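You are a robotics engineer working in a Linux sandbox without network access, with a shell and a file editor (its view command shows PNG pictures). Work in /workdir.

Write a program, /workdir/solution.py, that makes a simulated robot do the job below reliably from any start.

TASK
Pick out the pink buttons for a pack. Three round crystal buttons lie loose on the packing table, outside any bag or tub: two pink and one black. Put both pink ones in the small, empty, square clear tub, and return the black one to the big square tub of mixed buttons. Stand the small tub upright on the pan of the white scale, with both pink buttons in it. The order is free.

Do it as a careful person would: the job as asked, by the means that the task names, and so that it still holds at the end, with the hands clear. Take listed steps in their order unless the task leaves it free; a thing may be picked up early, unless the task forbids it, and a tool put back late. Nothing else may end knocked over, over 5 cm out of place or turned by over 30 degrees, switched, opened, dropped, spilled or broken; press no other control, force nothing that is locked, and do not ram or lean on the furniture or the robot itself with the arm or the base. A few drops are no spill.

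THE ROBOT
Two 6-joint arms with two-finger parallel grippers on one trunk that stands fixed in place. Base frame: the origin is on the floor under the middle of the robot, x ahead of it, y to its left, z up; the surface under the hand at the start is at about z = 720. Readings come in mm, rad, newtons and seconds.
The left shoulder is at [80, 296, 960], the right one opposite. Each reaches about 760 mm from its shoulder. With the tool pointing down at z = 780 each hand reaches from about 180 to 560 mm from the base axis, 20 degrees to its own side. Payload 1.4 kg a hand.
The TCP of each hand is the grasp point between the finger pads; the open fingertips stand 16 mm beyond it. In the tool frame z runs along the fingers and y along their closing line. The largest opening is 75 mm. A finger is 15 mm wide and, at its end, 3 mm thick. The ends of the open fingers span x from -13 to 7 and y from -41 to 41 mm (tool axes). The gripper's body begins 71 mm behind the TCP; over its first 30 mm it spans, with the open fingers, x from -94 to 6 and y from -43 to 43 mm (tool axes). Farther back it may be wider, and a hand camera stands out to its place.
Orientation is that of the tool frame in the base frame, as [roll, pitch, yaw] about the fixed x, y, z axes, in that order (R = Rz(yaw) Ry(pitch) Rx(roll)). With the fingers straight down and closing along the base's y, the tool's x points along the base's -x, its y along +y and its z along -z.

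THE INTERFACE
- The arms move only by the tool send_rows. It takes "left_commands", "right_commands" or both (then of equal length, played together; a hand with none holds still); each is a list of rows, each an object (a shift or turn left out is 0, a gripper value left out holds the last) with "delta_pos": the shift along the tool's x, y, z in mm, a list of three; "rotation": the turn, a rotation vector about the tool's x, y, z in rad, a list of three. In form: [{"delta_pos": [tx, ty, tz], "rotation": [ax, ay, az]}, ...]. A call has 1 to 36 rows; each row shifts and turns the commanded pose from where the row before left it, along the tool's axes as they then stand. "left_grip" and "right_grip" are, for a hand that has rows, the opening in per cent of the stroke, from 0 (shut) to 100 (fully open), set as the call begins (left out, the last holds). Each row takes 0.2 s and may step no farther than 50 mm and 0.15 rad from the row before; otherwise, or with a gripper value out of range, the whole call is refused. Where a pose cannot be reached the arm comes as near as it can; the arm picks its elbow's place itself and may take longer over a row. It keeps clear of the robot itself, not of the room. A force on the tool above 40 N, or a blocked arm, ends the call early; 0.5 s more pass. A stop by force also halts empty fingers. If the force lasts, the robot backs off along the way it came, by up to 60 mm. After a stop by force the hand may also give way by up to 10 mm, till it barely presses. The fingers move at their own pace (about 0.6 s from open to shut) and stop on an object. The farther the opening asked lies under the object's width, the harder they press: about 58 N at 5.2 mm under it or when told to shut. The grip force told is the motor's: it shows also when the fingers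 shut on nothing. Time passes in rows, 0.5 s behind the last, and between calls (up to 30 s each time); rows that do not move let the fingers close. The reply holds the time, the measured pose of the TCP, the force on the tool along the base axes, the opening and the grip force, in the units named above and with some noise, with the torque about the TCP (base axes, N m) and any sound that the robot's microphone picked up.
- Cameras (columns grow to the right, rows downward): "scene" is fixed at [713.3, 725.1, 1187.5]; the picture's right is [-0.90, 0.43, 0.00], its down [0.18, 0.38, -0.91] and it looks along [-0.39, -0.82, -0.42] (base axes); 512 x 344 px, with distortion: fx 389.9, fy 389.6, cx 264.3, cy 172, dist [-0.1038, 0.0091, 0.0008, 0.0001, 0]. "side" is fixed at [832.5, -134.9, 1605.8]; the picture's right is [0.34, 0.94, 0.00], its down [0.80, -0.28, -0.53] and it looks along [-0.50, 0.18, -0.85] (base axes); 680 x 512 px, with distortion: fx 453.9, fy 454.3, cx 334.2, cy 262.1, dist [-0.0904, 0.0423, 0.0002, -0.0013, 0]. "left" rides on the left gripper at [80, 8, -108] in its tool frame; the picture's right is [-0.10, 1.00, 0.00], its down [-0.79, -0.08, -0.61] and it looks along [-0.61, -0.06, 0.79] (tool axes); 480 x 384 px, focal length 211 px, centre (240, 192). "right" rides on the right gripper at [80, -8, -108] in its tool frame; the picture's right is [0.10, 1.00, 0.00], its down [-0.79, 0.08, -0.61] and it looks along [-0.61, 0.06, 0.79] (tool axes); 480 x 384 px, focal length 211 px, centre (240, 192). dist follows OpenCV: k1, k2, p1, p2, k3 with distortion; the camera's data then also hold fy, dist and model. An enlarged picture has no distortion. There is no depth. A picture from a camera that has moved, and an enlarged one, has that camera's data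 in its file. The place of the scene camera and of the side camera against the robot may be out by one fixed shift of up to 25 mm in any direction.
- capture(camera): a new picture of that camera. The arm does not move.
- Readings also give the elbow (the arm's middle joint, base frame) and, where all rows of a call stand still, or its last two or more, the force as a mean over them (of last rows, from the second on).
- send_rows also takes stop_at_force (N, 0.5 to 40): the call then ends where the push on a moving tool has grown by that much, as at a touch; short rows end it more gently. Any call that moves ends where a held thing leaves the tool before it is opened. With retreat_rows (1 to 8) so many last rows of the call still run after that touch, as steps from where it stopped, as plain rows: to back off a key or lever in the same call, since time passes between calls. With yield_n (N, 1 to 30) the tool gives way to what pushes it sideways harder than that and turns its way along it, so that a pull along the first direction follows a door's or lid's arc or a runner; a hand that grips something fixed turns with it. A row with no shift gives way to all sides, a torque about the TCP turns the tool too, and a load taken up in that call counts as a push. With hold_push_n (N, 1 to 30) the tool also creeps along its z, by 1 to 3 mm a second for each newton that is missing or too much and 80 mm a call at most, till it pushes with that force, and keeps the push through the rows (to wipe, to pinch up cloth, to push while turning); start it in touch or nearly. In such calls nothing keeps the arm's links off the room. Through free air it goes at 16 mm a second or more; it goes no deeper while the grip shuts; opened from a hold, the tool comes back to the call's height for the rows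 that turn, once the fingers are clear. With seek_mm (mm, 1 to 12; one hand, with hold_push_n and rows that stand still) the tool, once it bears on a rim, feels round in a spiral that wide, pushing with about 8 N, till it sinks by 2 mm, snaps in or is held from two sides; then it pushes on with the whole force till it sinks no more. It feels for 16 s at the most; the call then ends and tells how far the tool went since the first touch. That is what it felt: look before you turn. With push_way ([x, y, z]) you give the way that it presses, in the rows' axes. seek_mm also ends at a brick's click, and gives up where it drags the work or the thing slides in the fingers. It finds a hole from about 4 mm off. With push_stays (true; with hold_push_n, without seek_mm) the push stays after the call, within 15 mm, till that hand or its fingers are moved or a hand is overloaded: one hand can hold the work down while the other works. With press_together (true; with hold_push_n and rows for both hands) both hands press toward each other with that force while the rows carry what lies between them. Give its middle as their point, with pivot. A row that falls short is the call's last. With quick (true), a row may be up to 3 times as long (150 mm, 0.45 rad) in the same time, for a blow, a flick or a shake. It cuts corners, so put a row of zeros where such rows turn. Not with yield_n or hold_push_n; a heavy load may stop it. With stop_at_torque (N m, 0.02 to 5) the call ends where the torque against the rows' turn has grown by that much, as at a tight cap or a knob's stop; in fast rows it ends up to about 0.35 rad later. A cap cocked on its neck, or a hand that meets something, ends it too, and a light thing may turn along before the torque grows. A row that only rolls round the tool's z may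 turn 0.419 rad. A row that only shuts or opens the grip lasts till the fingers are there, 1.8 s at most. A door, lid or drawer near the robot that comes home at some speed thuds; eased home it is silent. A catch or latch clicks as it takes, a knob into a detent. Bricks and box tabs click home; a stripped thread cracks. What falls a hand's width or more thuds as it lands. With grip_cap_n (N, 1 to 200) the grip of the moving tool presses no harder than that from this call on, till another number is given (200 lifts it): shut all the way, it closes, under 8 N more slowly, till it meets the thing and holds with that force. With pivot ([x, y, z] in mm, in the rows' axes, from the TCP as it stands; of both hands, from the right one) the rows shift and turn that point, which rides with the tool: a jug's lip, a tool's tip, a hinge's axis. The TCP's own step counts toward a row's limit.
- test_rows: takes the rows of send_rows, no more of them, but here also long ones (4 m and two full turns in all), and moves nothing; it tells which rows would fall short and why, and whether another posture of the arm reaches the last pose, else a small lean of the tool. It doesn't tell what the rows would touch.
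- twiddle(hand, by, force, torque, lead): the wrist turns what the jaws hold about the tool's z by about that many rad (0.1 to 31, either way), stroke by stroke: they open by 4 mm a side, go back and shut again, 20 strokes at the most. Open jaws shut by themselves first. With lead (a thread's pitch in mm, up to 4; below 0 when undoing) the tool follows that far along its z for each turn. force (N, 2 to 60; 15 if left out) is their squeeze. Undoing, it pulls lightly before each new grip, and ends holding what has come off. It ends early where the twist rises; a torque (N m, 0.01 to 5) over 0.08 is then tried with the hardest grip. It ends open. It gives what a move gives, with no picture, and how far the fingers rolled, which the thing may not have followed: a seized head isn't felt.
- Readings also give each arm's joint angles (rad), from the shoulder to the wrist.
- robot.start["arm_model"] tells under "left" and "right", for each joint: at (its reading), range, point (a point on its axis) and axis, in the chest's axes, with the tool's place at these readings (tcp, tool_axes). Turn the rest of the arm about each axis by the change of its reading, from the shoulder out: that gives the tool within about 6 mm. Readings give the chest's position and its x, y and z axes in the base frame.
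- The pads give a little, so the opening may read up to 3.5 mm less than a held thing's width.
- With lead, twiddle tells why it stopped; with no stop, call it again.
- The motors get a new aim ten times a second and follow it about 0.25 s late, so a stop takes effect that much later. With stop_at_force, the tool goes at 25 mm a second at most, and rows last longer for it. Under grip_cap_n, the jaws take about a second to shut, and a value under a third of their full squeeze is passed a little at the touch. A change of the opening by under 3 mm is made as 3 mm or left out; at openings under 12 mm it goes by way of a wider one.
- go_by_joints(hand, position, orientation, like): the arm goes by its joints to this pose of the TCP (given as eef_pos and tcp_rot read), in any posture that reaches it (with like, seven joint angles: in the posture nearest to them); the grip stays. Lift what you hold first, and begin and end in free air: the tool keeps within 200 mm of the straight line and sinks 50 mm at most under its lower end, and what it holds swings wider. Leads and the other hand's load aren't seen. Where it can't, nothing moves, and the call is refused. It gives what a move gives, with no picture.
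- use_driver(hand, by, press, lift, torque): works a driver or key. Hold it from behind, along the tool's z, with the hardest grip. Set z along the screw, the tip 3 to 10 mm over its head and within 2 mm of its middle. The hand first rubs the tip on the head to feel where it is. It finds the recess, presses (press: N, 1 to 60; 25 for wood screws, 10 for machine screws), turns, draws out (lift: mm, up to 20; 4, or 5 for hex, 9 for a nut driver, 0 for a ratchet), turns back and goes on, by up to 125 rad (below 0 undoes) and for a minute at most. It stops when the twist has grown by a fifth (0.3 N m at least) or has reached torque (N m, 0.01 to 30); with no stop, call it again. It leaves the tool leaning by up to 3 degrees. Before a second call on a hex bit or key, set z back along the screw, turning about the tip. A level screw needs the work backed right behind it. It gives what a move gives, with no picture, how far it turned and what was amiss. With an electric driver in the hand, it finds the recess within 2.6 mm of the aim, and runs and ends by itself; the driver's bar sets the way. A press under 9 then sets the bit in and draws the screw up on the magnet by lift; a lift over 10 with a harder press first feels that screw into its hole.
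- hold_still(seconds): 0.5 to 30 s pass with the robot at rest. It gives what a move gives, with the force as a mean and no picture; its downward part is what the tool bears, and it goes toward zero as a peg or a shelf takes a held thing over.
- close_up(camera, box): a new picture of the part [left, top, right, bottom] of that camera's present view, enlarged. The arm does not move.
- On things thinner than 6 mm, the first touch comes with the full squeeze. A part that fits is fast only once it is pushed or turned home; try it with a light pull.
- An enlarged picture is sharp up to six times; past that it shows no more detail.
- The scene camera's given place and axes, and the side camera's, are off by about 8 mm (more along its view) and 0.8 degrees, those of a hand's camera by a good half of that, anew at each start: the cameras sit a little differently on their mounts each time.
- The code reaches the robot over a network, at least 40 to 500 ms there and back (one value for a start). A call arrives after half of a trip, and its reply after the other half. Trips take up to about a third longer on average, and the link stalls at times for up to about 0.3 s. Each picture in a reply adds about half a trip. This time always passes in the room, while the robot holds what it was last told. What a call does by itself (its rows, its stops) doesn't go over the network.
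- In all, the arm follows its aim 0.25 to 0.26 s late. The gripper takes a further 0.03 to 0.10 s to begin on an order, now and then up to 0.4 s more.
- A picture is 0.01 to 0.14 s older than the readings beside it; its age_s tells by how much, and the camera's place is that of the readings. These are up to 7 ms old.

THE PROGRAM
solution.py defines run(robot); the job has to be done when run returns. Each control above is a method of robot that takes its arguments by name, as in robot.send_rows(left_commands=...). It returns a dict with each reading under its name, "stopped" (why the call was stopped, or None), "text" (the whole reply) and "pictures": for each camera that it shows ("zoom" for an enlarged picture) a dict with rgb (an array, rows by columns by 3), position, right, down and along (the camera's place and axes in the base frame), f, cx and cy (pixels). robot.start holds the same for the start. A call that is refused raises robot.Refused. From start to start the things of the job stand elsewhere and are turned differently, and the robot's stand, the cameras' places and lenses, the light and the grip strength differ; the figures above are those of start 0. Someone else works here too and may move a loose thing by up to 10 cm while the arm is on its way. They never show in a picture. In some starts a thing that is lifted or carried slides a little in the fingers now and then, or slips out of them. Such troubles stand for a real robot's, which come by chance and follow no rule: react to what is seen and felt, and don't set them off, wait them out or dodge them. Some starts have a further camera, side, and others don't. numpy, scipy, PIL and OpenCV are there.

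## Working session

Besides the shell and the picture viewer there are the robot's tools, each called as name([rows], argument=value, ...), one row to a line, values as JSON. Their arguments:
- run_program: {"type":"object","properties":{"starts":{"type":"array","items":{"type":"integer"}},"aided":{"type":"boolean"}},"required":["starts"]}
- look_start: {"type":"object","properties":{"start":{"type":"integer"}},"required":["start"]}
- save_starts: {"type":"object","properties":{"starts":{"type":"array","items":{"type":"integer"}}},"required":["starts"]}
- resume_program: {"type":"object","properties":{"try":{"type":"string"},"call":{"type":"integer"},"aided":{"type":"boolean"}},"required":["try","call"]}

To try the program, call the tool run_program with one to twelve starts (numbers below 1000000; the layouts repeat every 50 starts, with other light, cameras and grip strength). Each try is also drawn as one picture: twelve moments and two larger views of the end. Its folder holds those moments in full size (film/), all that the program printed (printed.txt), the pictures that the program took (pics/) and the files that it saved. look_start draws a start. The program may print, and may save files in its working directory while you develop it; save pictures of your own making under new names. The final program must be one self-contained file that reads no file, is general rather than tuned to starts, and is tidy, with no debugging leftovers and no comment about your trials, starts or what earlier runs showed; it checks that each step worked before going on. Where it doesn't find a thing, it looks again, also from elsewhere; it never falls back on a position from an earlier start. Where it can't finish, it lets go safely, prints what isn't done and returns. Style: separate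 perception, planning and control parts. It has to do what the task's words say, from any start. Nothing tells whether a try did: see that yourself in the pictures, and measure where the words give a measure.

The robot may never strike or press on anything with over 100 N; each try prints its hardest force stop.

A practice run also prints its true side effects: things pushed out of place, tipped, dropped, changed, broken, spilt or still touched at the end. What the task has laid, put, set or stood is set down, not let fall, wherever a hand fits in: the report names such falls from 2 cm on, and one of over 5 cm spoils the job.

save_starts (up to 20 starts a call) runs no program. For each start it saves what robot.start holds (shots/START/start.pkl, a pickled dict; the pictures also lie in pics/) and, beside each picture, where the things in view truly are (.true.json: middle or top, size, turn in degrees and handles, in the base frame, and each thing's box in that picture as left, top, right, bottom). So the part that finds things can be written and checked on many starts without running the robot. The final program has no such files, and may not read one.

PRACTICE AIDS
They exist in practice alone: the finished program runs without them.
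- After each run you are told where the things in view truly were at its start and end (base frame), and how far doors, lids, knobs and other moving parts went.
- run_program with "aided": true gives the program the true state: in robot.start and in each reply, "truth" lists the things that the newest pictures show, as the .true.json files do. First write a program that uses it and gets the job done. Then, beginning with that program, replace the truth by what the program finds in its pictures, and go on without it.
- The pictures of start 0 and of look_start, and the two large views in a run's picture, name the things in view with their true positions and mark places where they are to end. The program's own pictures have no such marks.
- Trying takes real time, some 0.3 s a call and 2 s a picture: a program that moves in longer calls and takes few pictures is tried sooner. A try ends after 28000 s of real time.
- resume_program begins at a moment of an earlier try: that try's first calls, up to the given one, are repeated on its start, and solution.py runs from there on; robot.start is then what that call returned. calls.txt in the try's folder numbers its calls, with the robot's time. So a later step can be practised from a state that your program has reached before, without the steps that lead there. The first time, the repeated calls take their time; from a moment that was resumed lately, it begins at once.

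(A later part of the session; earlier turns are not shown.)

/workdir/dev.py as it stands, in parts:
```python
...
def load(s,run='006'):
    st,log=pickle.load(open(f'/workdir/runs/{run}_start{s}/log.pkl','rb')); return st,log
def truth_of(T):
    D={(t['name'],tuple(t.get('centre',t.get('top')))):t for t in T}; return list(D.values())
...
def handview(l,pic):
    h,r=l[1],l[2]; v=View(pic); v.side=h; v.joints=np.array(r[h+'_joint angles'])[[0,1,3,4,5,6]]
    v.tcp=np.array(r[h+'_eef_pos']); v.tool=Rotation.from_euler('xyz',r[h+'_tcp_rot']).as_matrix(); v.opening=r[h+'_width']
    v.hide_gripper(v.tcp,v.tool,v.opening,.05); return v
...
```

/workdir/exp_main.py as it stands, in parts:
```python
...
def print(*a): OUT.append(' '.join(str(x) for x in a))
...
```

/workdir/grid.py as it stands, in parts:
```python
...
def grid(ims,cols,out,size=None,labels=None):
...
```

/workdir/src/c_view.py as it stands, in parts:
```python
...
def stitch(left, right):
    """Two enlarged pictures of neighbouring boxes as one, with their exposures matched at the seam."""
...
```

View /workdir/v/a.png

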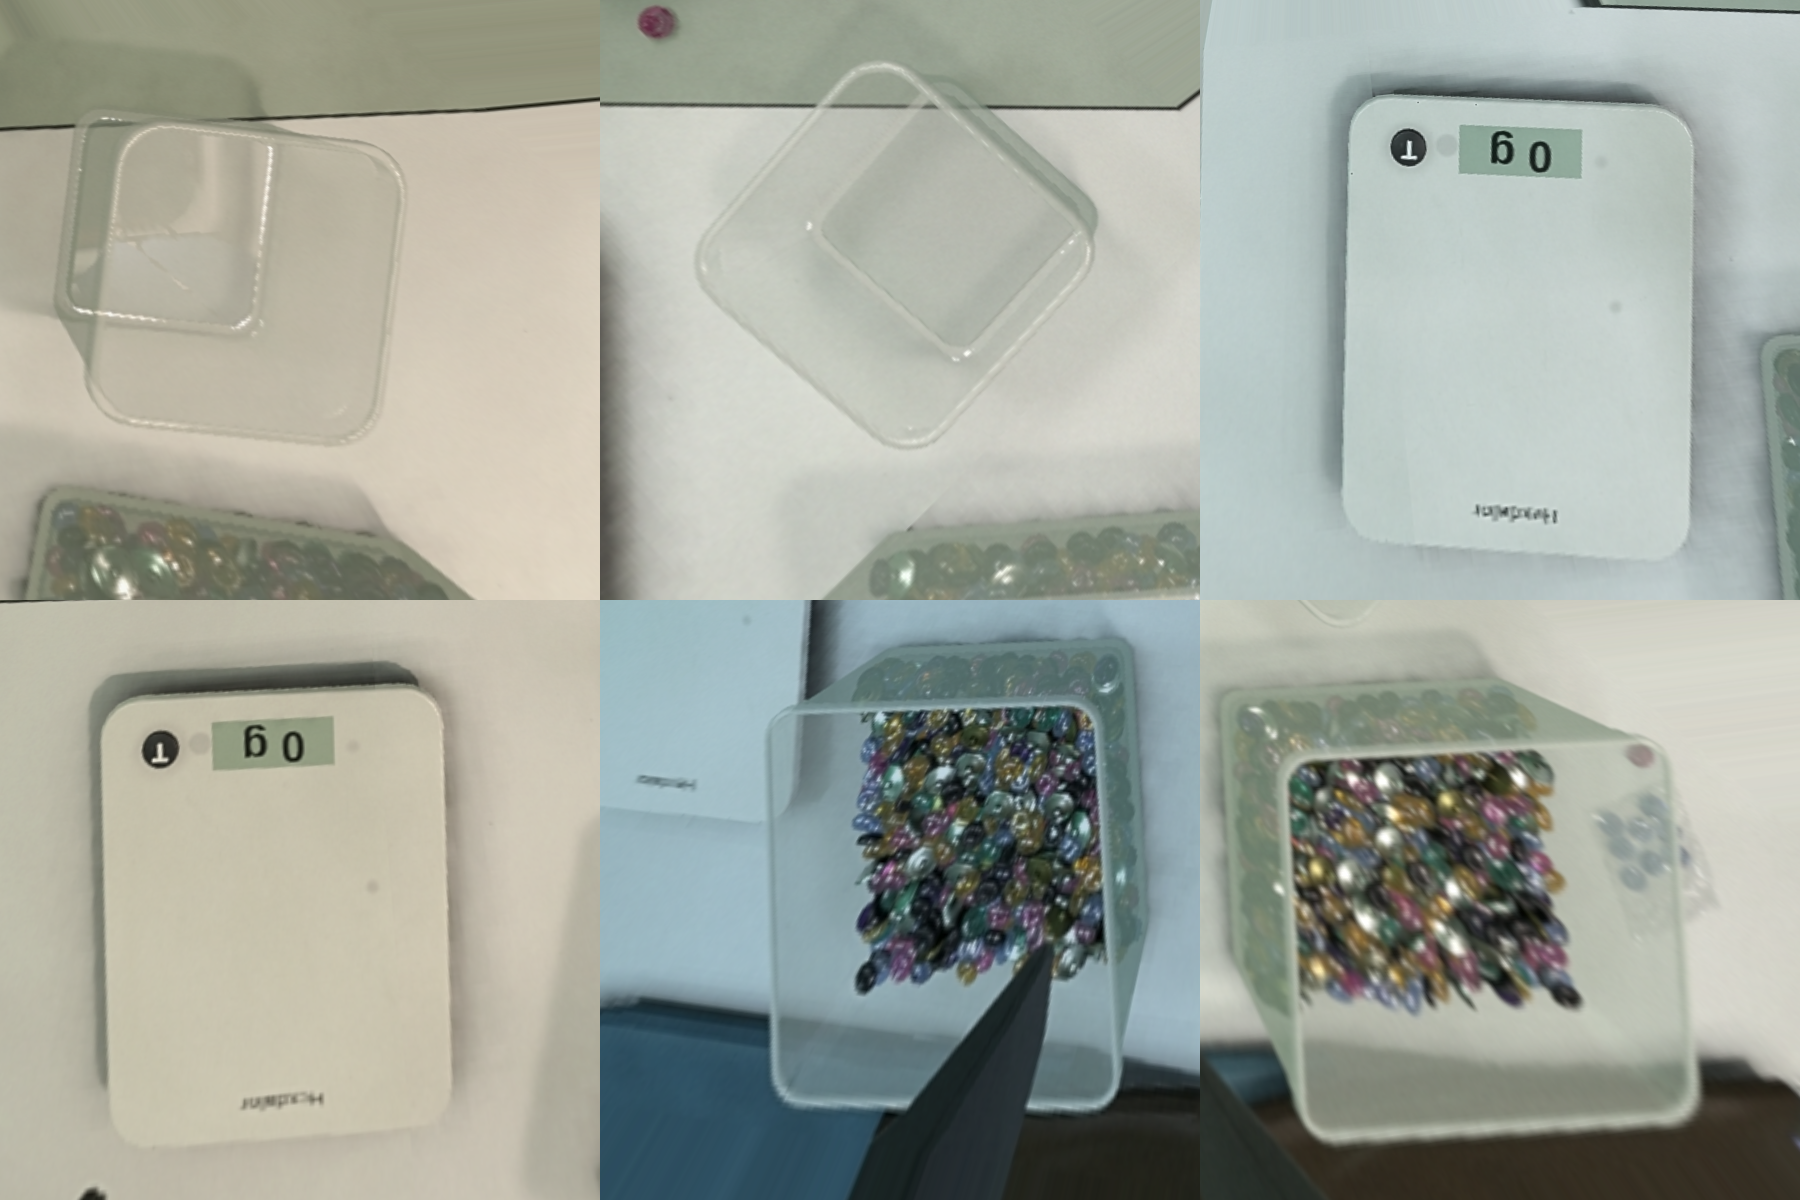

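```bash
cd /workdir && ls && ls src runs && cat src/a_head.py src/b_geometry.py
```

```text
cal1.py
cal2.py
dev.py
exp_lib.py
exp_main.py
grid.py
obs0.pkl
obs3.pkl
obs6.pkl
pics
pnp.py
runs
shots
solution.py
src
start0
t1.py
t2.py
truth.py
v
runs:
003_start0
004_start0
004_start3
004_start6
005_start0
005_start2
006_start1
006_start13
006_start19
006_start22
006_start26
006_start32
006_start4
006_start57

src:
a_head.py
b_geometry.py
c_view.py
d_buttons.py
"""Put the two loose pink buttons in the small tub, stand it on the scale, and return the black button.

Lengths are in mm and angles in rad. The file has four parts: geometry, perception, planning and control.
"""
import itertools
from dataclasses import dataclass, field

import cv2
import numpy as np
from scipy.ndimage import map_coordinates
from scipy.optimize import least_squares, minimize
from scipy.spatial.transform import Rotation

TABLE_Z = 720.0
BUTTON_RADIUS, BUTTON_HEIGHT = 7.0, 5.0
BUTTON_Z = TABLE_Z + BUTTON_HEIGHT / 2
FULL_OPENING = 75.0
UP = np.array([0.0, 0.0, 1.0])
SIDES = {"left": 1.0, "right": -1.0}

# The end of a finger in the tool frame: its corner on the camera's side, and the corner opposite.
TOE = np.array([7.0, 0.0, 16.0])
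HEEL = np.array([-5.0, 0.0, 16.0])


# ======================================================================================================
# Geometry
# ======================================================================================================

def turn(rotation_vector):
    return Rotation.from_rotvec(rotation_vector).as_matrix()


def rotation_between(source, target):
    """The rotation vector, in the base frame, that turns the axes `source` into `target`."""
    return Rotation.from_matrix(target @ np.swapaxes(source, -1, -2)).as_rotvec()


def heading(angle):
    return np.array([np.cos(angle), np.sin(angle), 0.0])


def wrap(angle, period=2 * np.pi):
    return (angle + period / 2) % period - period / 2


def at_height(point, z):
    return np.array([point[0], point[1], z], float)


def flat_distance(a, b):
    return float(np.hypot(a[0] - b[0], a[1] - b[1]))


def tool_axes(yaw, tilt):
    """Fingers down and leaning by `tilt` toward `yaw`, with the closing line level and the camera behind."""
    return turn(UP * yaw) @ turn([0.0, -tilt, 0.0]) @ np.diag([-1.0, 1.0, -1.0])


def yaw_and_tilt(axes):
    yaw = np.arctan2(-axes[0, 1], axes[1, 1])
    return yaw, np.arctan2(axes[:, 2] @ heading(yaw), -axes[2, 2])


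class Kinematics:
    """One arm's joints. Readings are off by constant joint offsets, which the survey estimates."""

    def __init__(self, model, chest):
        self.used = [j for j, axis in enumerate(model["axis"]) if np.any(axis)]
        axes = np.array(model["axis"], float)[self.used]
        self.axes = axes / np.linalg.norm(axes, axis=1, keepdims=True)
        self.points = np.array(model["point"], float)[self.used] + chest
        self.home = np.array(model["at"], float)[self.used]
        self.limits = np.array(model["range"], float)[self.used]
        self.home_tcp = np.array(model["tcp"], float) + chest
        self.home_axes = Rotation.from_matrix(np.array(model["tool_axes"]).T).as_matrix()
        self.base = self.points[0]
        self.offsets = np.zeros(6)

    def forward(self, joints):
        """For rows of joint angles: the TCP, the tool's axes, and each joint's axis and a point on it."""
        rotation, shift = np.eye(3)[None], np.zeros((len(joints), 3))
        axes, points = np.zeros((2, len(joints), 6, 3))
        for j in range(6):
            axes[:, j], points[:, j] = rotation @ self.axes[j], rotation @ self.points[j] + shift
            rotation = rotation @ turn(np.outer(joints[:, j] - self.home[j], self.axes[j]))
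            shift = points[:, j] - rotation @ self.points[j]
        return rotation @ self.home_tcp + shift, rotation @ self.home_axes, axes, points

    def correction(self, joints, offsets=None):
        """The rotation and shift that take what is read at these joint angles to where it truly is."""
        offsets = self.offsets if offsets is None else offsets
        tcp, axes, _, _ = self.forward(np.array([joints, joints + offsets]))
        rotation = axes[1] @ axes[0].T
        return rotation, tcp[1] - rotation @ tcp[0]

    def bearing(self, point):
        return np.arctan2(point[..., 1] - self.base[1], point[..., 0] - self.base[0])

    def margins(self, positions, axes):
        """For each true tool pose, how far the joints stay from their limits; negative if it is out of reach."""
        positions, axes = np.reshape(positions, (-1, 3)), np.reshape(axes, (-1, 3, 3))
        low, high = (self.limits + self.offsets[:, None]).T
        joints = np.tile([0.0, 0.5, 1.6, 0.8, np.pi / 2, 0.0], (len(positions), 1))
        joints[:, 0] = self.bearing(positions) * self.axes[0, 2]
        joints[:, 5] = -wrap(np.arctan2(-axes[:, 0, 1], axes[:, 1, 1]) - self.bearing(positions)) * self.axes[0, 2]
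        for _ in range(16):
            tcp, tool, joint_axes, points = self.forward(joints)
            error = np.hstack([positions - tcp, 200 * rotation_between(tool, axes)])
            jacobian = np.concatenate([np.cross(joint_axes, tcp[:, None] - points), 200 * joint_axes], axis=2)
            step = np.linalg.solve(jacobian @ jacobian.transpose(0, 2, 1) + 25 * np.eye(6), jacobian @ error[..., None])
            joints = np.clip(joints + np.clip(step[..., 0], -0.4, 0.4), low, high)
        room = np.minimum(joints - low, high - joints)
        room[:, 2] = np.minimum(room[:, 2], joints[:, 2] - low[2] - 0.3)  # the elbow keeps a bend
        return np.where(np.linalg.norm(error, axis=1) < 1.0, room.min(axis=1), -1.0)
```

```bash
cd /workdir && cat src/c_view.py src/d_buttons.py dev.py
```

```text
# ======================================================================================================
# Perception
# ======================================================================================================

class View:
    """A picture and the pose of the camera that took it."""

    def __init__(self, picture):
        self.rgb = picture["rgb"]
        self.focal = np.array([picture["f"], picture.get("fy", picture["f"])], float)
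        self.centre = np.array([picture["cx"], picture["cy"]], float) - 0.5
        self.distortion = picture.get("dist")
        self.read_position = np.array(picture["position"], float)
        self.read_axes = Rotation.from_matrix(
            np.array([picture["right"], picture["down"], picture["along"]], float).T).as_matrix()
        self.position, self.axes = self.read_position, self.read_axes
        self.free = np.ones(self.rgb.shape[:2], np.uint8)
        self.side = self.joints = None

    def project(self, points):
        local = (np.asarray(points, float) - self.position) @ self.axes
        depth = np.maximum(local[..., 2], 1e-3)
        x, y = np.clip(local[..., 0] / depth, -3, 3), np.clip(local[..., 1] / depth, -3, 3)
        if self.distortion is not None:
            k1, k2, p1, p2, k3 = self.distortion
            r2 = np.minimum(x * x + y * y, 1.5)
            gain = 1 + r2 * (k1 + r2 * (k2 + r2 * k3))
            x, y = x * gain + 2 * p1 * x * y + p2 * (r2 + 2 * x * x), y * gain + 2 * p2 * x * y + p1 * (r2 + 2 * y * y)
        return np.stack([x, y], axis=-1) * self.focal + self.centre

    def ray(self, pixel):
        return self.axes @ np.append((np.asarray(pixel) - self.centre) / self.focal, 1.0)

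    def pixel_size(self, point):
        """The width on the table, across the line of sight, of one pixel at that point."""
        return max((point - self.position) @ self.axes[:, 2], 1.0) / self.focal[0]

    def sees(self, points):
        column, row = np.rint(self.project(points)).astype(int).T
        height, width = self.free.shape
        inside = (column >= 0) & (column < width) & (row >= 0) & (row < height)
        return inside & (self.free[row.clip(0, height - 1), column.clip(0, width - 1)] > 0)

    def hide(self, points, margin):
        hull = cv2.convexHull(np.rint(self.project(points)).astype(np.int32))
        cv2.fillConvexPoly(self.free, hull, 0)
        cv2.polylines(self.free, [hull], True, 0, max(1, int(2 * margin * self.focal[0])))

    def hide_gripper(self, tcp, axes, opening, margin):
        for sign in (-1, 1):
            for part in finger_parts(opening):
                self.hide(part * [1, sign, 1] @ axes.T + tcp, margin)
        body = np.array(list(itertools.product((-94, 14), (-70, 70), (-62, -101))), float)
        self.hide(body @ axes.T + tcp, margin)


def finger_parts(opening):
    """The finger on the tool's +y side, as the corners of two convex parts."""
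    def section(z, back, thickness):
        return [(x, opening / 2 + y, z) for x in (7.0, back) for y in (0.0, thickness)]
    return [np.array(section(16, -5, 3) + section(-8, -23, 8)),
            np.array(section(-8, -23, 8) + section(-62, -94, 26))]


class Plan:
    """A view redrawn from above as if all it shows lay at height z; rows run along x and columns along y."""

    def __init__(self, view, region, z, step):
        (x0, x1), (y0, y1) = region
        self.origin, self.step, self.z = np.array([x0, y0], float), step, z
        x, y = np.meshgrid(np.arange(x0, x1, step), np.arange(y0, y1, step), indexing="ij")
        self.pixels = view.project(np.dstack([x, y, np.full_like(x, z)])).astype(np.float32)
        self.rgb = self.sample(view.rgb)
        self.valid = cv2.remap(view.free, self.pixels, None, cv2.INTER_NEAREST) > 0

    def sample(self, image):
        return cv2.remap(image, self.pixels, None, cv2.INTER_LINEAR, borderMode=cv2.BORDER_REPLICATE)

    def point(self, row, column):
        return np.append(self.origin + self.step * np.array([row, column]), self.z)


def around(point, radius):
    return (point[0] - radius, point[0] + radius), (point[1] - radius, point[1] + radius)


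def log_image(rgb):
    return np.log(rgb.astype(np.float32) + 6.0)


def stitch(left, right):
    """Two enlarged pictures of neighbouring boxes as one, with their exposures matched at the seam."""
    seam_left, seam_right = left["rgb"][:, -2:].mean(axis=1) + 1, right["rgb"][:, :2].mean(axis=1) + 1
    gain = np.sqrt(np.median(seam_left / seam_right, axis=0))
    rgb = np.hstack([left["rgb"] / gain, right["rgb"] * gain]).clip(0, 255).astype(np.uint8)
    return dict(left, rgb=rgb)


# ---- Buttons -----------------------------------------------------------------------------------------

@dataclass
class Spot:
    """A small round thing seen lying by itself."""
    colour: str
    position: np.ndarray
    width: float
    view: View
    pixel: np.ndarray


def button_outline(view, centre, count=36, grow=0.0):
    """Points of a button's silhouette as seen from the view, carried onto its middle plane, and their normals."""
    sight = centre - view.position
    slant = np.hypot(sight[0], sight[1]) / max(-sight[2], 1.0)
    bearing = np.arctan2(sight[1], sight[0])
    angles = np.linspace(0, 2 * np.pi, count, endpoint=False)
    along = max(BUTTON_RADIUS + 0.9 * slant, 0.72 * BUTTON_RADIUS + BUTTON_HEIGHT / 2 * slant) + grow
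    across = BUTTON_RADIUS + grow
    points = np.c_[along * np.cos(angles), across * np.sin(angles), np.zeros(count)]
    normals = np.c_[np.cos(angles) / along, np.sin(angles) / across, np.zeros(count)]
    normals /= np.linalg.norm(normals, axis=1, keepdims=True)
    return points @ turn(UP * bearing).T, normals @ turn(UP * bearing).T


def find_spots(view, region):
    """Pink or black discs of about a button's size that have bare table around them."""
    plan = Plan(view, region, BUTTON_Z, 1.0)
    image, ground = log_image(plan.rgb), log_image(cv2.medianBlur(plan.rgb, 45))
    change = image - ground
    evidence = np.maximum(-change[..., 1], 2.5 * (change[..., 0] - change[..., 1]))
    evidence = cv2.GaussianBlur(evidence, (0, 0), 3.0) * plan.valid
    peaks = (evidence > 0.2) & (evidence == cv2.dilate(evidence, np.ones((15, 15)))) & (ground[..., 1] > 3.5)
    spots = []
    for row, column in zip(*np.nonzero(peaks)):
        spot = examine_spot(view, plan.point(row, column))
        if spot is not None and all(flat_distance(spot.position, other.position) > 8 for other in spots):
            spots.append(spot)
    return spots


def examine_spot(view, guess):
    """The spot at `guess`, if its shape, colour and surroundings are those of a loose button."""
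    if view.pixel_size(guess) > 3.2 or view.position[2] - guess[2] < 0.25 * flat_distance(view.position, guess):
        return None
    patch = Plan(view, around(guess, 32), BUTTON_Z, 0.5)

    def disc(grow):
        corners = (button_outline(view, guess, grow=grow)[0] + guess)[:, :2] - patch.origin
        canvas = np.zeros(patch.valid.shape, np.uint8)
        return cv2.fillConvexPoly(canvas, np.rint(corners[:, ::-1] / patch.step).astype(np.int32), 1) > 0

    core, ring = disc(-1.0), disc(12.0) & ~disc(6.0)
    if not patch.valid[disc(2.0)].all() or patch.valid[ring].mean() < 0.6:
        return None
    ring &= patch.valid
    image = log_image(cv2.GaussianBlur(patch.rgb, (0, 0), 1.0))
    change = image - np.median(image[ring], axis=0)
    redness, dimming = change[..., 0] - change[..., 1], 1 - np.exp(change[..., 1])
    colour = "pink" if np.percentile(redness[core], 70) > 0.13 else "black"
    signal = redness if colour == "pink" else dimming
    level = np.percentile(signal[core], 75)
    mask = (signal > (0.35 if colour == "pink" else 0.6) * level) & patch.valid
    labels = cv2.connectedComponents(mask.astype(np.uint8))[1]
    blob = np.isin(labels, labels[core & mask])
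    tinted = np.ptp(change, axis=2) > 0.16
    if level < (0.13 if colour == "pink" else 0.5) or (blob & ring).any() or (mask | tinted)[ring].mean() > 0.25:
        return None
    red, green, blue = np.median(change[blob], axis=0)
    if (blue - green < 0.03 or blue > red + 0.03) if colour == "pink" else np.ptp([red, green, blue]) > 0.3:
        return None
    moments = cv2.moments(cv2.convexHull(cv2.findNonZero(blob.astype(np.uint8))))
    if moments["m00"] < 100 or blob.sum() < 0.6 * moments["m00"]:
        return None
    spread = np.array([[moments["mu02"], moments["mu11"]], [moments["mu11"], moments["mu20"]]]) / moments["m00"]
    expected = np.cov(button_outline(view, guess)[0][:, :2].T, bias=True) / 2 / patch.step ** 2
    narrow, wide = np.sqrt(np.sort(np.linalg.eigvals(np.linalg.solve(expected, spread)).real))
    if narrow < 0.65 or wide > 1.7 or wide > 1.5 * narrow:
        return None
    position = patch.point(moments["m01"] / moments["m00"], moments["m10"] / moments["m00"])
    return Spot(colour, position, 2 * BUTTON_RADIUS * np.sqrt(narrow * wide), view, view.project(position))


def fit_button(view, guess, colour, reach, sizes=(1.0,)):
    """The place near `guess`, and the relative size, at which a button's silhouette best fits; and how well."""
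    image = log_image(view.rgb)
    signal = image[..., 0] - image[..., 1] if colour == "pink" else -image.mean(axis=2)
    outline, normals = button_outline(view, guess)
    gap = max(0.5, 0.9 * view.pixel_size(guess))
    signal = cv2.GaussianBlur(signal, (0, 0), max(0.6, 0.5 * gap / view.pixel_size(guess)))
    contrast = 0.2 if colour == "pink" else 0.6

    def scores(centres, scales):
        edge = centres[:, None] + scales[:, None, None] * outline
        inner, outer = (map_coordinates(signal, np.moveaxis(view.project(edge + sign * gap * normals), -1, 0)[::-1],
                                        order=1, mode="nearest") for sign in (-1, 1))
        return np.tanh((inner - outer) / contrast).mean(axis=1)

    best, size = np.array(guess, float), 1.0
    for span, step in ((reach, 0.8), (0.8, 0.2)):
        shifts = np.arange(-span, span + step / 2, step)
        tried = sizes if step > 0.5 or len(sizes) == 1 else size + np.arange(-0.04, 0.05, 0.02)
        grid = np.array(list(itertools.product(shifts, shifts, tried)))
        values = scores(best + grid * [1, 1, 0], grid[:, 2])
        best, size = best + grid[values.argmax()] * [1, 1, 0], grid[values.argmax(), 2]
    return best, size, values.max()


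import glob, pickle, sys, numpy as np
np.set_printoptions(precision=1,suppress=True,linewidth=200)
exec(compile(''.join(open(f).read() for f in sorted(glob.glob('/workdir/src/[a-z]_*.py'))),'all','exec'))
def load(s,run='006'):
    st,log=pickle.load(open(f'/workdir/runs/{run}_start{s}/log.pkl','rb')); return st,log
def truth_of(T):
    D={(t['name'],tuple(t.get('centre',t.get('top')))):t for t in T}; return list(D.values())
def loose(T): return [at_height(t['centre'],BUTTON_Z) for t in truth_of(T) if t['name']=='crystal button' and t['foot_top_z'][1]==725]
def handview(l,pic):
    h,r=l[1],l[2]; v=View(pic); v.side=h; v.joints=np.array(r[h+'_joint angles'])[[0,1,3,4,5,6]]
    v.tcp=np.array(r[h+'_eef_pos']); v.tool=Rotation.from_euler('xyz',r[h+'_tcp_rot']).as_matrix(); v.opening=r[h+'_width']
    v.hide_gripper(v.tcp,v.tool,v.opening,.05); return v
STARTS=[57,22,1,13,4,32,26,19]
AREA=((130,800),(-430,520))
```

```bash
cd /workdir && cat exp_lib.py exp_main.py truth.py grid.py t1.py
```

```text
import numpy as np, pickle, time, cv2
from scipy.spatial.transform import Rotation as Rot
np.set_printoptions(precision=1,suppress=True,linewidth=200)
DOWN=np.diag([-1.,1,-1])
def ori(yaw,tilt,roll=0): return Rot.from_euler('ZYX',[yaw,-tilt,roll],degrees=True).as_matrix()@DOWN
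class Kin:
    def __init__(s,m,chest):
        k=[i for i,a in enumerate(m['axis']) if np.any(a)]; s.k=k
        s.ax=np.array(m['axis'],float)[k]; s.ax/=np.linalg.norm(s.ax,axis=1)[:,None]
        s.pt=np.array(m['point'],float)[k]+chest; s.at=np.array(m['at'])[k]; s.rng=np.array(m['range'])[k]
        s.tcp=np.array(m['tcp'])+chest; s.R=Rot.from_matrix(np.array(m['tool_axes']).T).as_matrix()
    def fk(s,q):
        n=len(q); R=np.tile(np.eye(3),(n,1,1)); t=np.zeros((n,3)); A=[];P=[]
        for j in range(6):
            A.append(R@s.ax[j]); P.append(R@s.pt[j]+t)
            R=R@Rot.from_rotvec(np.outer(q[:,j]-s.at[j],s.ax[j])).as_matrix(); t=P[-1]-R@s.pt[j]
        return R@s.tcp+t,R@s.R,np.stack(A,1),np.stack(P,1)
    def ik(s,P,R):
        P=np.atleast_2d(P);R=R.reshape(-1,3,3); q=np.tile([0,.5,1.6,.8,1.57,0],(len(P),1))
        az=np.arctan2(P[:,1]-s.pt[0,1],P[:,0]-s.pt[0,0]); q[:,0]=az*s.ax[0,2]
        yaw=np.arctan2(-R[:,0,1],R[:,1,1]); q[:,5]=((yaw-az+np.pi)%(2*np.pi)-np.pi)*-s.ax[0,2]
        for it in range(25):
            p,r,A,O=s.fk(q); e=np.c_[P-p,200*Rot.from_matrix(R@r.transpose(0,2,1)).as_rotvec()]
            J=np.concatenate([np.cross(A,p[:,None]-O),200*A],2)
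            dq=np.linalg.solve(J@J.transpose(0,2,1)+25*np.eye(6),J@e[...,None])[...,0]
            q=np.clip(q+np.clip(dq,-.3,.3),s.rng[:,0],s.rng[:,1])
        m=np.minimum(q-s.rng[:,0],s.rng[:,1]-q); m[:,2]-=.25
        return q,np.where(np.linalg.norm(e,axis=1)<1,m.min(1),-1)
class Arm:
    def __init__(s,robot,h):
        s.robot=robot;s.h=h;s.kin=Kin(robot.start['arm_model'][h],np.array([0,0,960.]));s.note(robot.start)
    def note(s,r):
        h=s.h;s.r=r;s.p=np.array(r[h+'_eef_pos'],float);s.R=Rot.from_euler('xyz',r[h+'_tcp_rot']).as_matrix();s.q=np.array(r[h+'_joint angles'])[s.kin.k];s.w=r[h+'_width'];s.F=np.array(r[h+'_force'])
        return r
    def rows(s,dp,R=None,step=35,turn=.11):
        rv=np.zeros(3) if R is None else Rot.from_matrix(s.R.T@R).as_rotvec()
        n=int(max(1,np.ceil(np.linalg.norm(dp)/step),np.ceil(np.linalg.norm(rv)/turn)))
        rows=[];Rk=s.R
        for k in range(n):
            rows.append({'delta_pos':list(Rk.T@dp/n),'rotation':list(rv/n)}); Rk=Rk@Rot.from_rotvec(rv/n).as_matrix()
        return rows
    def play(s,rows,grip=None,**kw):
        if grip is not None: kw[s.h+'_grip']=grip/.75
        r=s.note(s.robot.send_rows(**{s.h+'_commands':rows},**kw))
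        extra=[l for l in r['text'].split('\n') if not l.startswith(('left_','right_','chest','time_s','left joints','right joints'))]
        if extra: print('   !!',extra)
        return r
    def go(s,p,R,tol=None,step=35,**kw):
        p=np.array(p,float); r=s.play(s.rows(p-s.p,R,step),**kw); errs=[s.p-p]
        for k in range(6):
            if tol is None or np.linalg.norm(s.p-p)<tol: break
            r=s.play(s.rows(p-s.p,R)); errs.append(s.p-p)
        print('  go',p,*errs,np.degrees(Rot.from_matrix(s.R@R.T).as_rotvec()),'F',s.F)
        return r
    def grip(s,w,**kw):
        r=s.play([{'delta_pos':[0,0,0]}],grip=w,**kw); print('  grip',w,'->',s.w,r[s.h+'_finger_force'],s.p,s.F); return r
    def touch(s,depth,force=6,step=3):
        p=s.p.copy(); r=s.play(s.rows(np.array([0,0,-depth]),step=step),stop_at_force=force); print('  touch',s.p-p,'at',s.p,'F',s.F); return r
    def zoom(s,box=(180,125,300,221)):
        return s.robot.close_up(camera=s.h,box=list(box))
def camR(p): return Rot.from_matrix(np.array([p['right'],p['down'],p['along']],float).T).as_matrix()
def ray(p,u): return np.array([(u[0]-p['cx'])/p['f'],(u[1]-p['cy'])/p['f'],1])@camR(p).T
def tips(rgb):
    g=cv2.GaussianBlur(rgb.astype(np.float32).mean(2),(0,0),1); m=(g<.45*np.median(g[:120])).astype(np.uint8)
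    n,lab=cv2.connectedComponents(m); out=[]
    for l in np.unique(lab[-3]):
        if l and (lab==l).sum()>1500:
            y,x=np.nonzero(lab==l); k=y<y.min()+6; out.append((x[k].mean()+.5,y.min()))
    return sorted(out)
def button(rgb,tp):
    im=cv2.GaussianBlur(rgb.astype(np.float32),(0,0),1)+4
    pink=np.log(im[...,0]/im[...,1]); pink-=np.median(pink)
    g=im.mean(2); m=((pink>.2)|(g<.3*np.median(g[:120]))).astype(np.uint8)
    m=cv2.morphologyEx(m,cv2.MORPH_CLOSE,np.ones((3,3),np.uint8)); best=None
    for c in cv2.findContours(m,cv2.RETR_EXTERNAL,cv2.CHAIN_APPROX_NONE)[0]:
        x,y,w,h=cv2.boundingRect(c)
        if x==0 or y==0 or x+w==m.shape[1] or y+h==m.shape[0] or w<15 or w>130: continue
        M=cv2.moments(cv2.convexHull(c))
        if M['m00']<100: continue
        d=abs(M['m10']/M['m00']-240)
        if best is None or d<best[0]: best=(d,(M['m10']/M['m00']+.5,M['m01']/M['m00']+.5),w)
    return best and best[1:]
import builtins
OUT=[]
def print(*a): OUT.append(' '.join(str(x) for x in a))
def run(robot):
    A={h:Arm(robot,h) for h in('left','right')}; log=[]
    def shot(tag,h,boxes):
        a=A[h]; r=robot.hold_still(seconds=.5); a.note(r)
        pics=[(robot.capture(camera=h) if b is None else robot.close_up(camera=h,box=b)) for b in boxes]
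        log.append((tag,h,{k:v for k,v in r.items() if k not in('truth','text','pictures')},[list(p['pictures'].values())[0] for p in pics],sum([p['truth'] for p in pics],[])))
    T=robot.start['truth']; B=[np.array(t['centre']) for t in T if t['name']=='crystal button' and t['foot_top_z'][1]==725]
    small=[np.array(t['centre']) for t in T if t['name']=='small tub'][0]
    big=[np.array(t['centre']) for t in T if t['name']=='square tub'][0]
    SG={'left':1,'right':-1}
    def park(h): A[h].go([250,430*SG[h],980],ori(25*SG[h],0),grip=75)
    park('left');park('right')
    for cam in('scene','side'):
        p=robot.start['pictures'][cam]; H,W=p['rgb'].shape[:2]
        log.append(('fixed',cam,None,[robot.capture(camera=cam)['pictures'][cam]],[]))
    for h in A:
        sg=SG[h];a=A[h]
        for k,(p,y,t) in enumerate([((280,220,1000),0,0),((440,240,1000),0,22),((380,90,1010),-40,15)]):
            a.go([p[0],p[1]*sg,p[2]],ori(y*sg,t),grip=75); shot('survey',h,[None,[0,0,240,192],[240,0,480,192]]+([[160,110,320,238]] if k==0 else []))
        for X,kind in [(b,'button') for b in B if (b[1]>80)==(h=='left')]+[(small,'small'),(big,'big')]:
            az=np.degrees(np.arctan2(X[1]-300*sg,X[0]-60)); d=np.array([np.cos(np.radians(az)),np.sin(np.radians(az)),0])
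            for tilt in(0,10,20,30,38,45):
                R=ori(az,tilt); P=np.array([X[0],X[1],850.])+d*{'button':-10,'small':30,'big':-70}[kind]
                if a.kin.ik(P,R)[1][0]>.1 and (P+R@[100,0,-110])[0]>150: break
            else: continue
            if kind=='small' and (P+R@[100,0,-110])[0]<170: continue
            a.go((P+a.p)/2+[0,0,10],ori(az,max(tilt,10))); a.go(P,R,grip=34 if kind=='button' else 13); shot(kind,h,[None,[120,30,360,222]])
            if kind=='button' and np.linalg.norm((X-big)[:2])>190 and np.linalg.norm((X-small)[:2])>130 and tilt<25:
                a.go([X[0],X[1],765],R,tol=3); shot('low',h,[[180,110,300,206]]); a.go(P,R)
        a.go([330,250*sg,900],ori(0,10)); park(h)
    st={k:v for k,v in robot.start.items() if k!='pictures'}
    pickle.dump((st,log),open('log.pkl','wb')); open('out.txt','w').write('\n'.join(OUT))
import json, glob, pickle, numpy as np
def things(s):
    T={}
    for f in glob.glob(f'shots/{s}/pics/*.true.json'):
        for t in json.load(open(f))['things']:
            c=tuple(t.get('centre',t.get('top')))
            T[(t['name'],c)]=t
    return list(T.values())
def start(s): return pickle.load(open(f'shots/{s}/start.pkl','rb'))
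import sys, cv2, numpy as np
def grid(ims,cols,out,size=None,labels=None):
    ims=[cv2.imread(i) if isinstance(i,str) else i for i in ims]
    if size is None: size=(max(i.shape[1] for i in ims),max(i.shape[0] for i in ims))
    cells=[]
    for k,i in enumerate(ims):
        s=min(size[0]/i.shape[1],size[1]/i.shape[0]); j=cv2.resize(i,None,fx=s,fy=s,interpolation=cv2.INTER_AREA if s<1 else cv2.INTER_CUBIC) if s!=1 else i
        c=np.zeros((size[1],size[0],3),np.uint8); c[:min(size[1],j.shape[0]),:min(size[0],j.shape[1])]=j[:size[1],:size[0]]
        if labels: cv2.putText(c,str(labels[k]),(3,14),0,.45,(0,0,0),3); cv2.putText(c,str(labels[k]),(3,14),0,.45,(0,255,255),1)
        cells.append(c)
    while len(cells)%cols: cells.append(np.zeros_like(cells[0]))
    cv2.imwrite(out,np.vstack([np.hstack(cells[i:i+cols]) for i in range(0,len(cells),cols)]))
if __name__=='__main__':
    f=sys.argv[3:]; grid(f,int(sys.argv[2]),sys.argv[1],labels=[x.split('/')[-1] for x in f])
from dev import *
import time
for s in STARTS:
    st,log=load(s); B=loose(st['truth']); print('START',s,*[b[:2] for b in B])
    for l in log:
        if l[0]=='survey': v=handview(l,stitch(*l[3][1:3]))
        elif l[0]=='fixed': v=View(l[3][0])
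        else: continue
        t=time.time(); S=find_spots(v,AREA); t=time.time()-t
        vis=[i for i,b in enumerate(B) if v.sees(b[None])[0]]
        o=''
        for sp in S:
            d=[flat_distance(sp.position,b) for b in B]; i=np.argmin(d)
            o+=f" {sp.colour[0]}{i}:{d[i]:.0f}/w{sp.width:.0f}" if d[i]<70 else f" {sp.colour[0]}?({sp.position[0]:.0f},{sp.position[1]:.0f})w{sp.width:.0f}"
        print('  ',l[1],vis,o,'%.1fs'%t)
```

```bash
cd /workdir && mkdir -p v && cat > t3.py <<'EOF'
from dev import *
from grid import grid
ims=[];lab=[]
for s in [57,22]:
    st,log=load(s)
    for l in log:
        if l[0]=='survey':
            v=handview(l,stitch(*l[3][1:3])); ims.append(v.rgb[...,::-1].copy()); lab.append(f'{s} {l[1]}')
grid(ims,2,'v/a.png',size=(800,320),labels=lab)
EOF
python t3.py; python - <<'EOF'
import sys; sys.path.insert(0,'/workdir')
from dev import *
st,log=load(22)
for t in truth_of(st['truth']):
    if t['name']!='crystal button': print({k:v for k,v in t.items() if k not in ('box','boxes')})
EOF
```

```text
{'name': 'small tub', 'centre': [499.0, -18.0, 745.0], 'size': [110.0, 110.0, 50.0], 'yaw': -99.0, 'tilt': 0, 'foot_top_z': [720.0, 770.0]}
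{'name': 'button scale pan', 'top': [628.0, -280.0, 738.0], 'size': [146.0, 140.0], 'yaw': -90.0}
{'name': 'square tub', 'centre': [713.0, -13.0, 754.0], 'size': [183.0, 195.0, 68.0], 'yaw': -102.0, 'tilt': 0, 'foot_top_z': [720.0, 788.0]}
{'name': 'button scale tare button', 'centre': [524.0, -335.0, 739.0], 'handles': [[524.0, -335.0, 741.0]], 'moves': 'slides', 'axis': [0.0, 0.0, -1.0], 'now': -0.0, 'shut_open': [0.0, 2.0]}
{'name': 'button scale', 'centre': [610.0, -280.0, 729.0], 'size': [170.0, 220.0, 18.0], 'yaw': -90.0, 'tilt': 0, 'foot_top_z': [720.0, 738.0]}
{'name': 'hanging shirt', 'centre': [516.0, 755.0, 1187.0], 'corners': [[823.0, 724.0, 901.0], [814.0, 741.0, 876.0], [219.0, 767.0, 918.0], [237.0, 745.0, 906.0]], 'top_z': 1537.0, 'own_corners': [[219.0, 767.0, 918.0], [814.0, 741.0, 876.0], [713.0, 755.0, 1479.0], [314.0, 755.0, 1482.0]], 'lies_open': 0.12}
{'name': 'lilac crystal button', 'centre': [624.0, 399.0, 728.0], 'size': [14.0, 14.0, 5.0], 'yaw': 55.0, 'tilt': 8, 'foot_top_z': [724.0, 732.0]}
```

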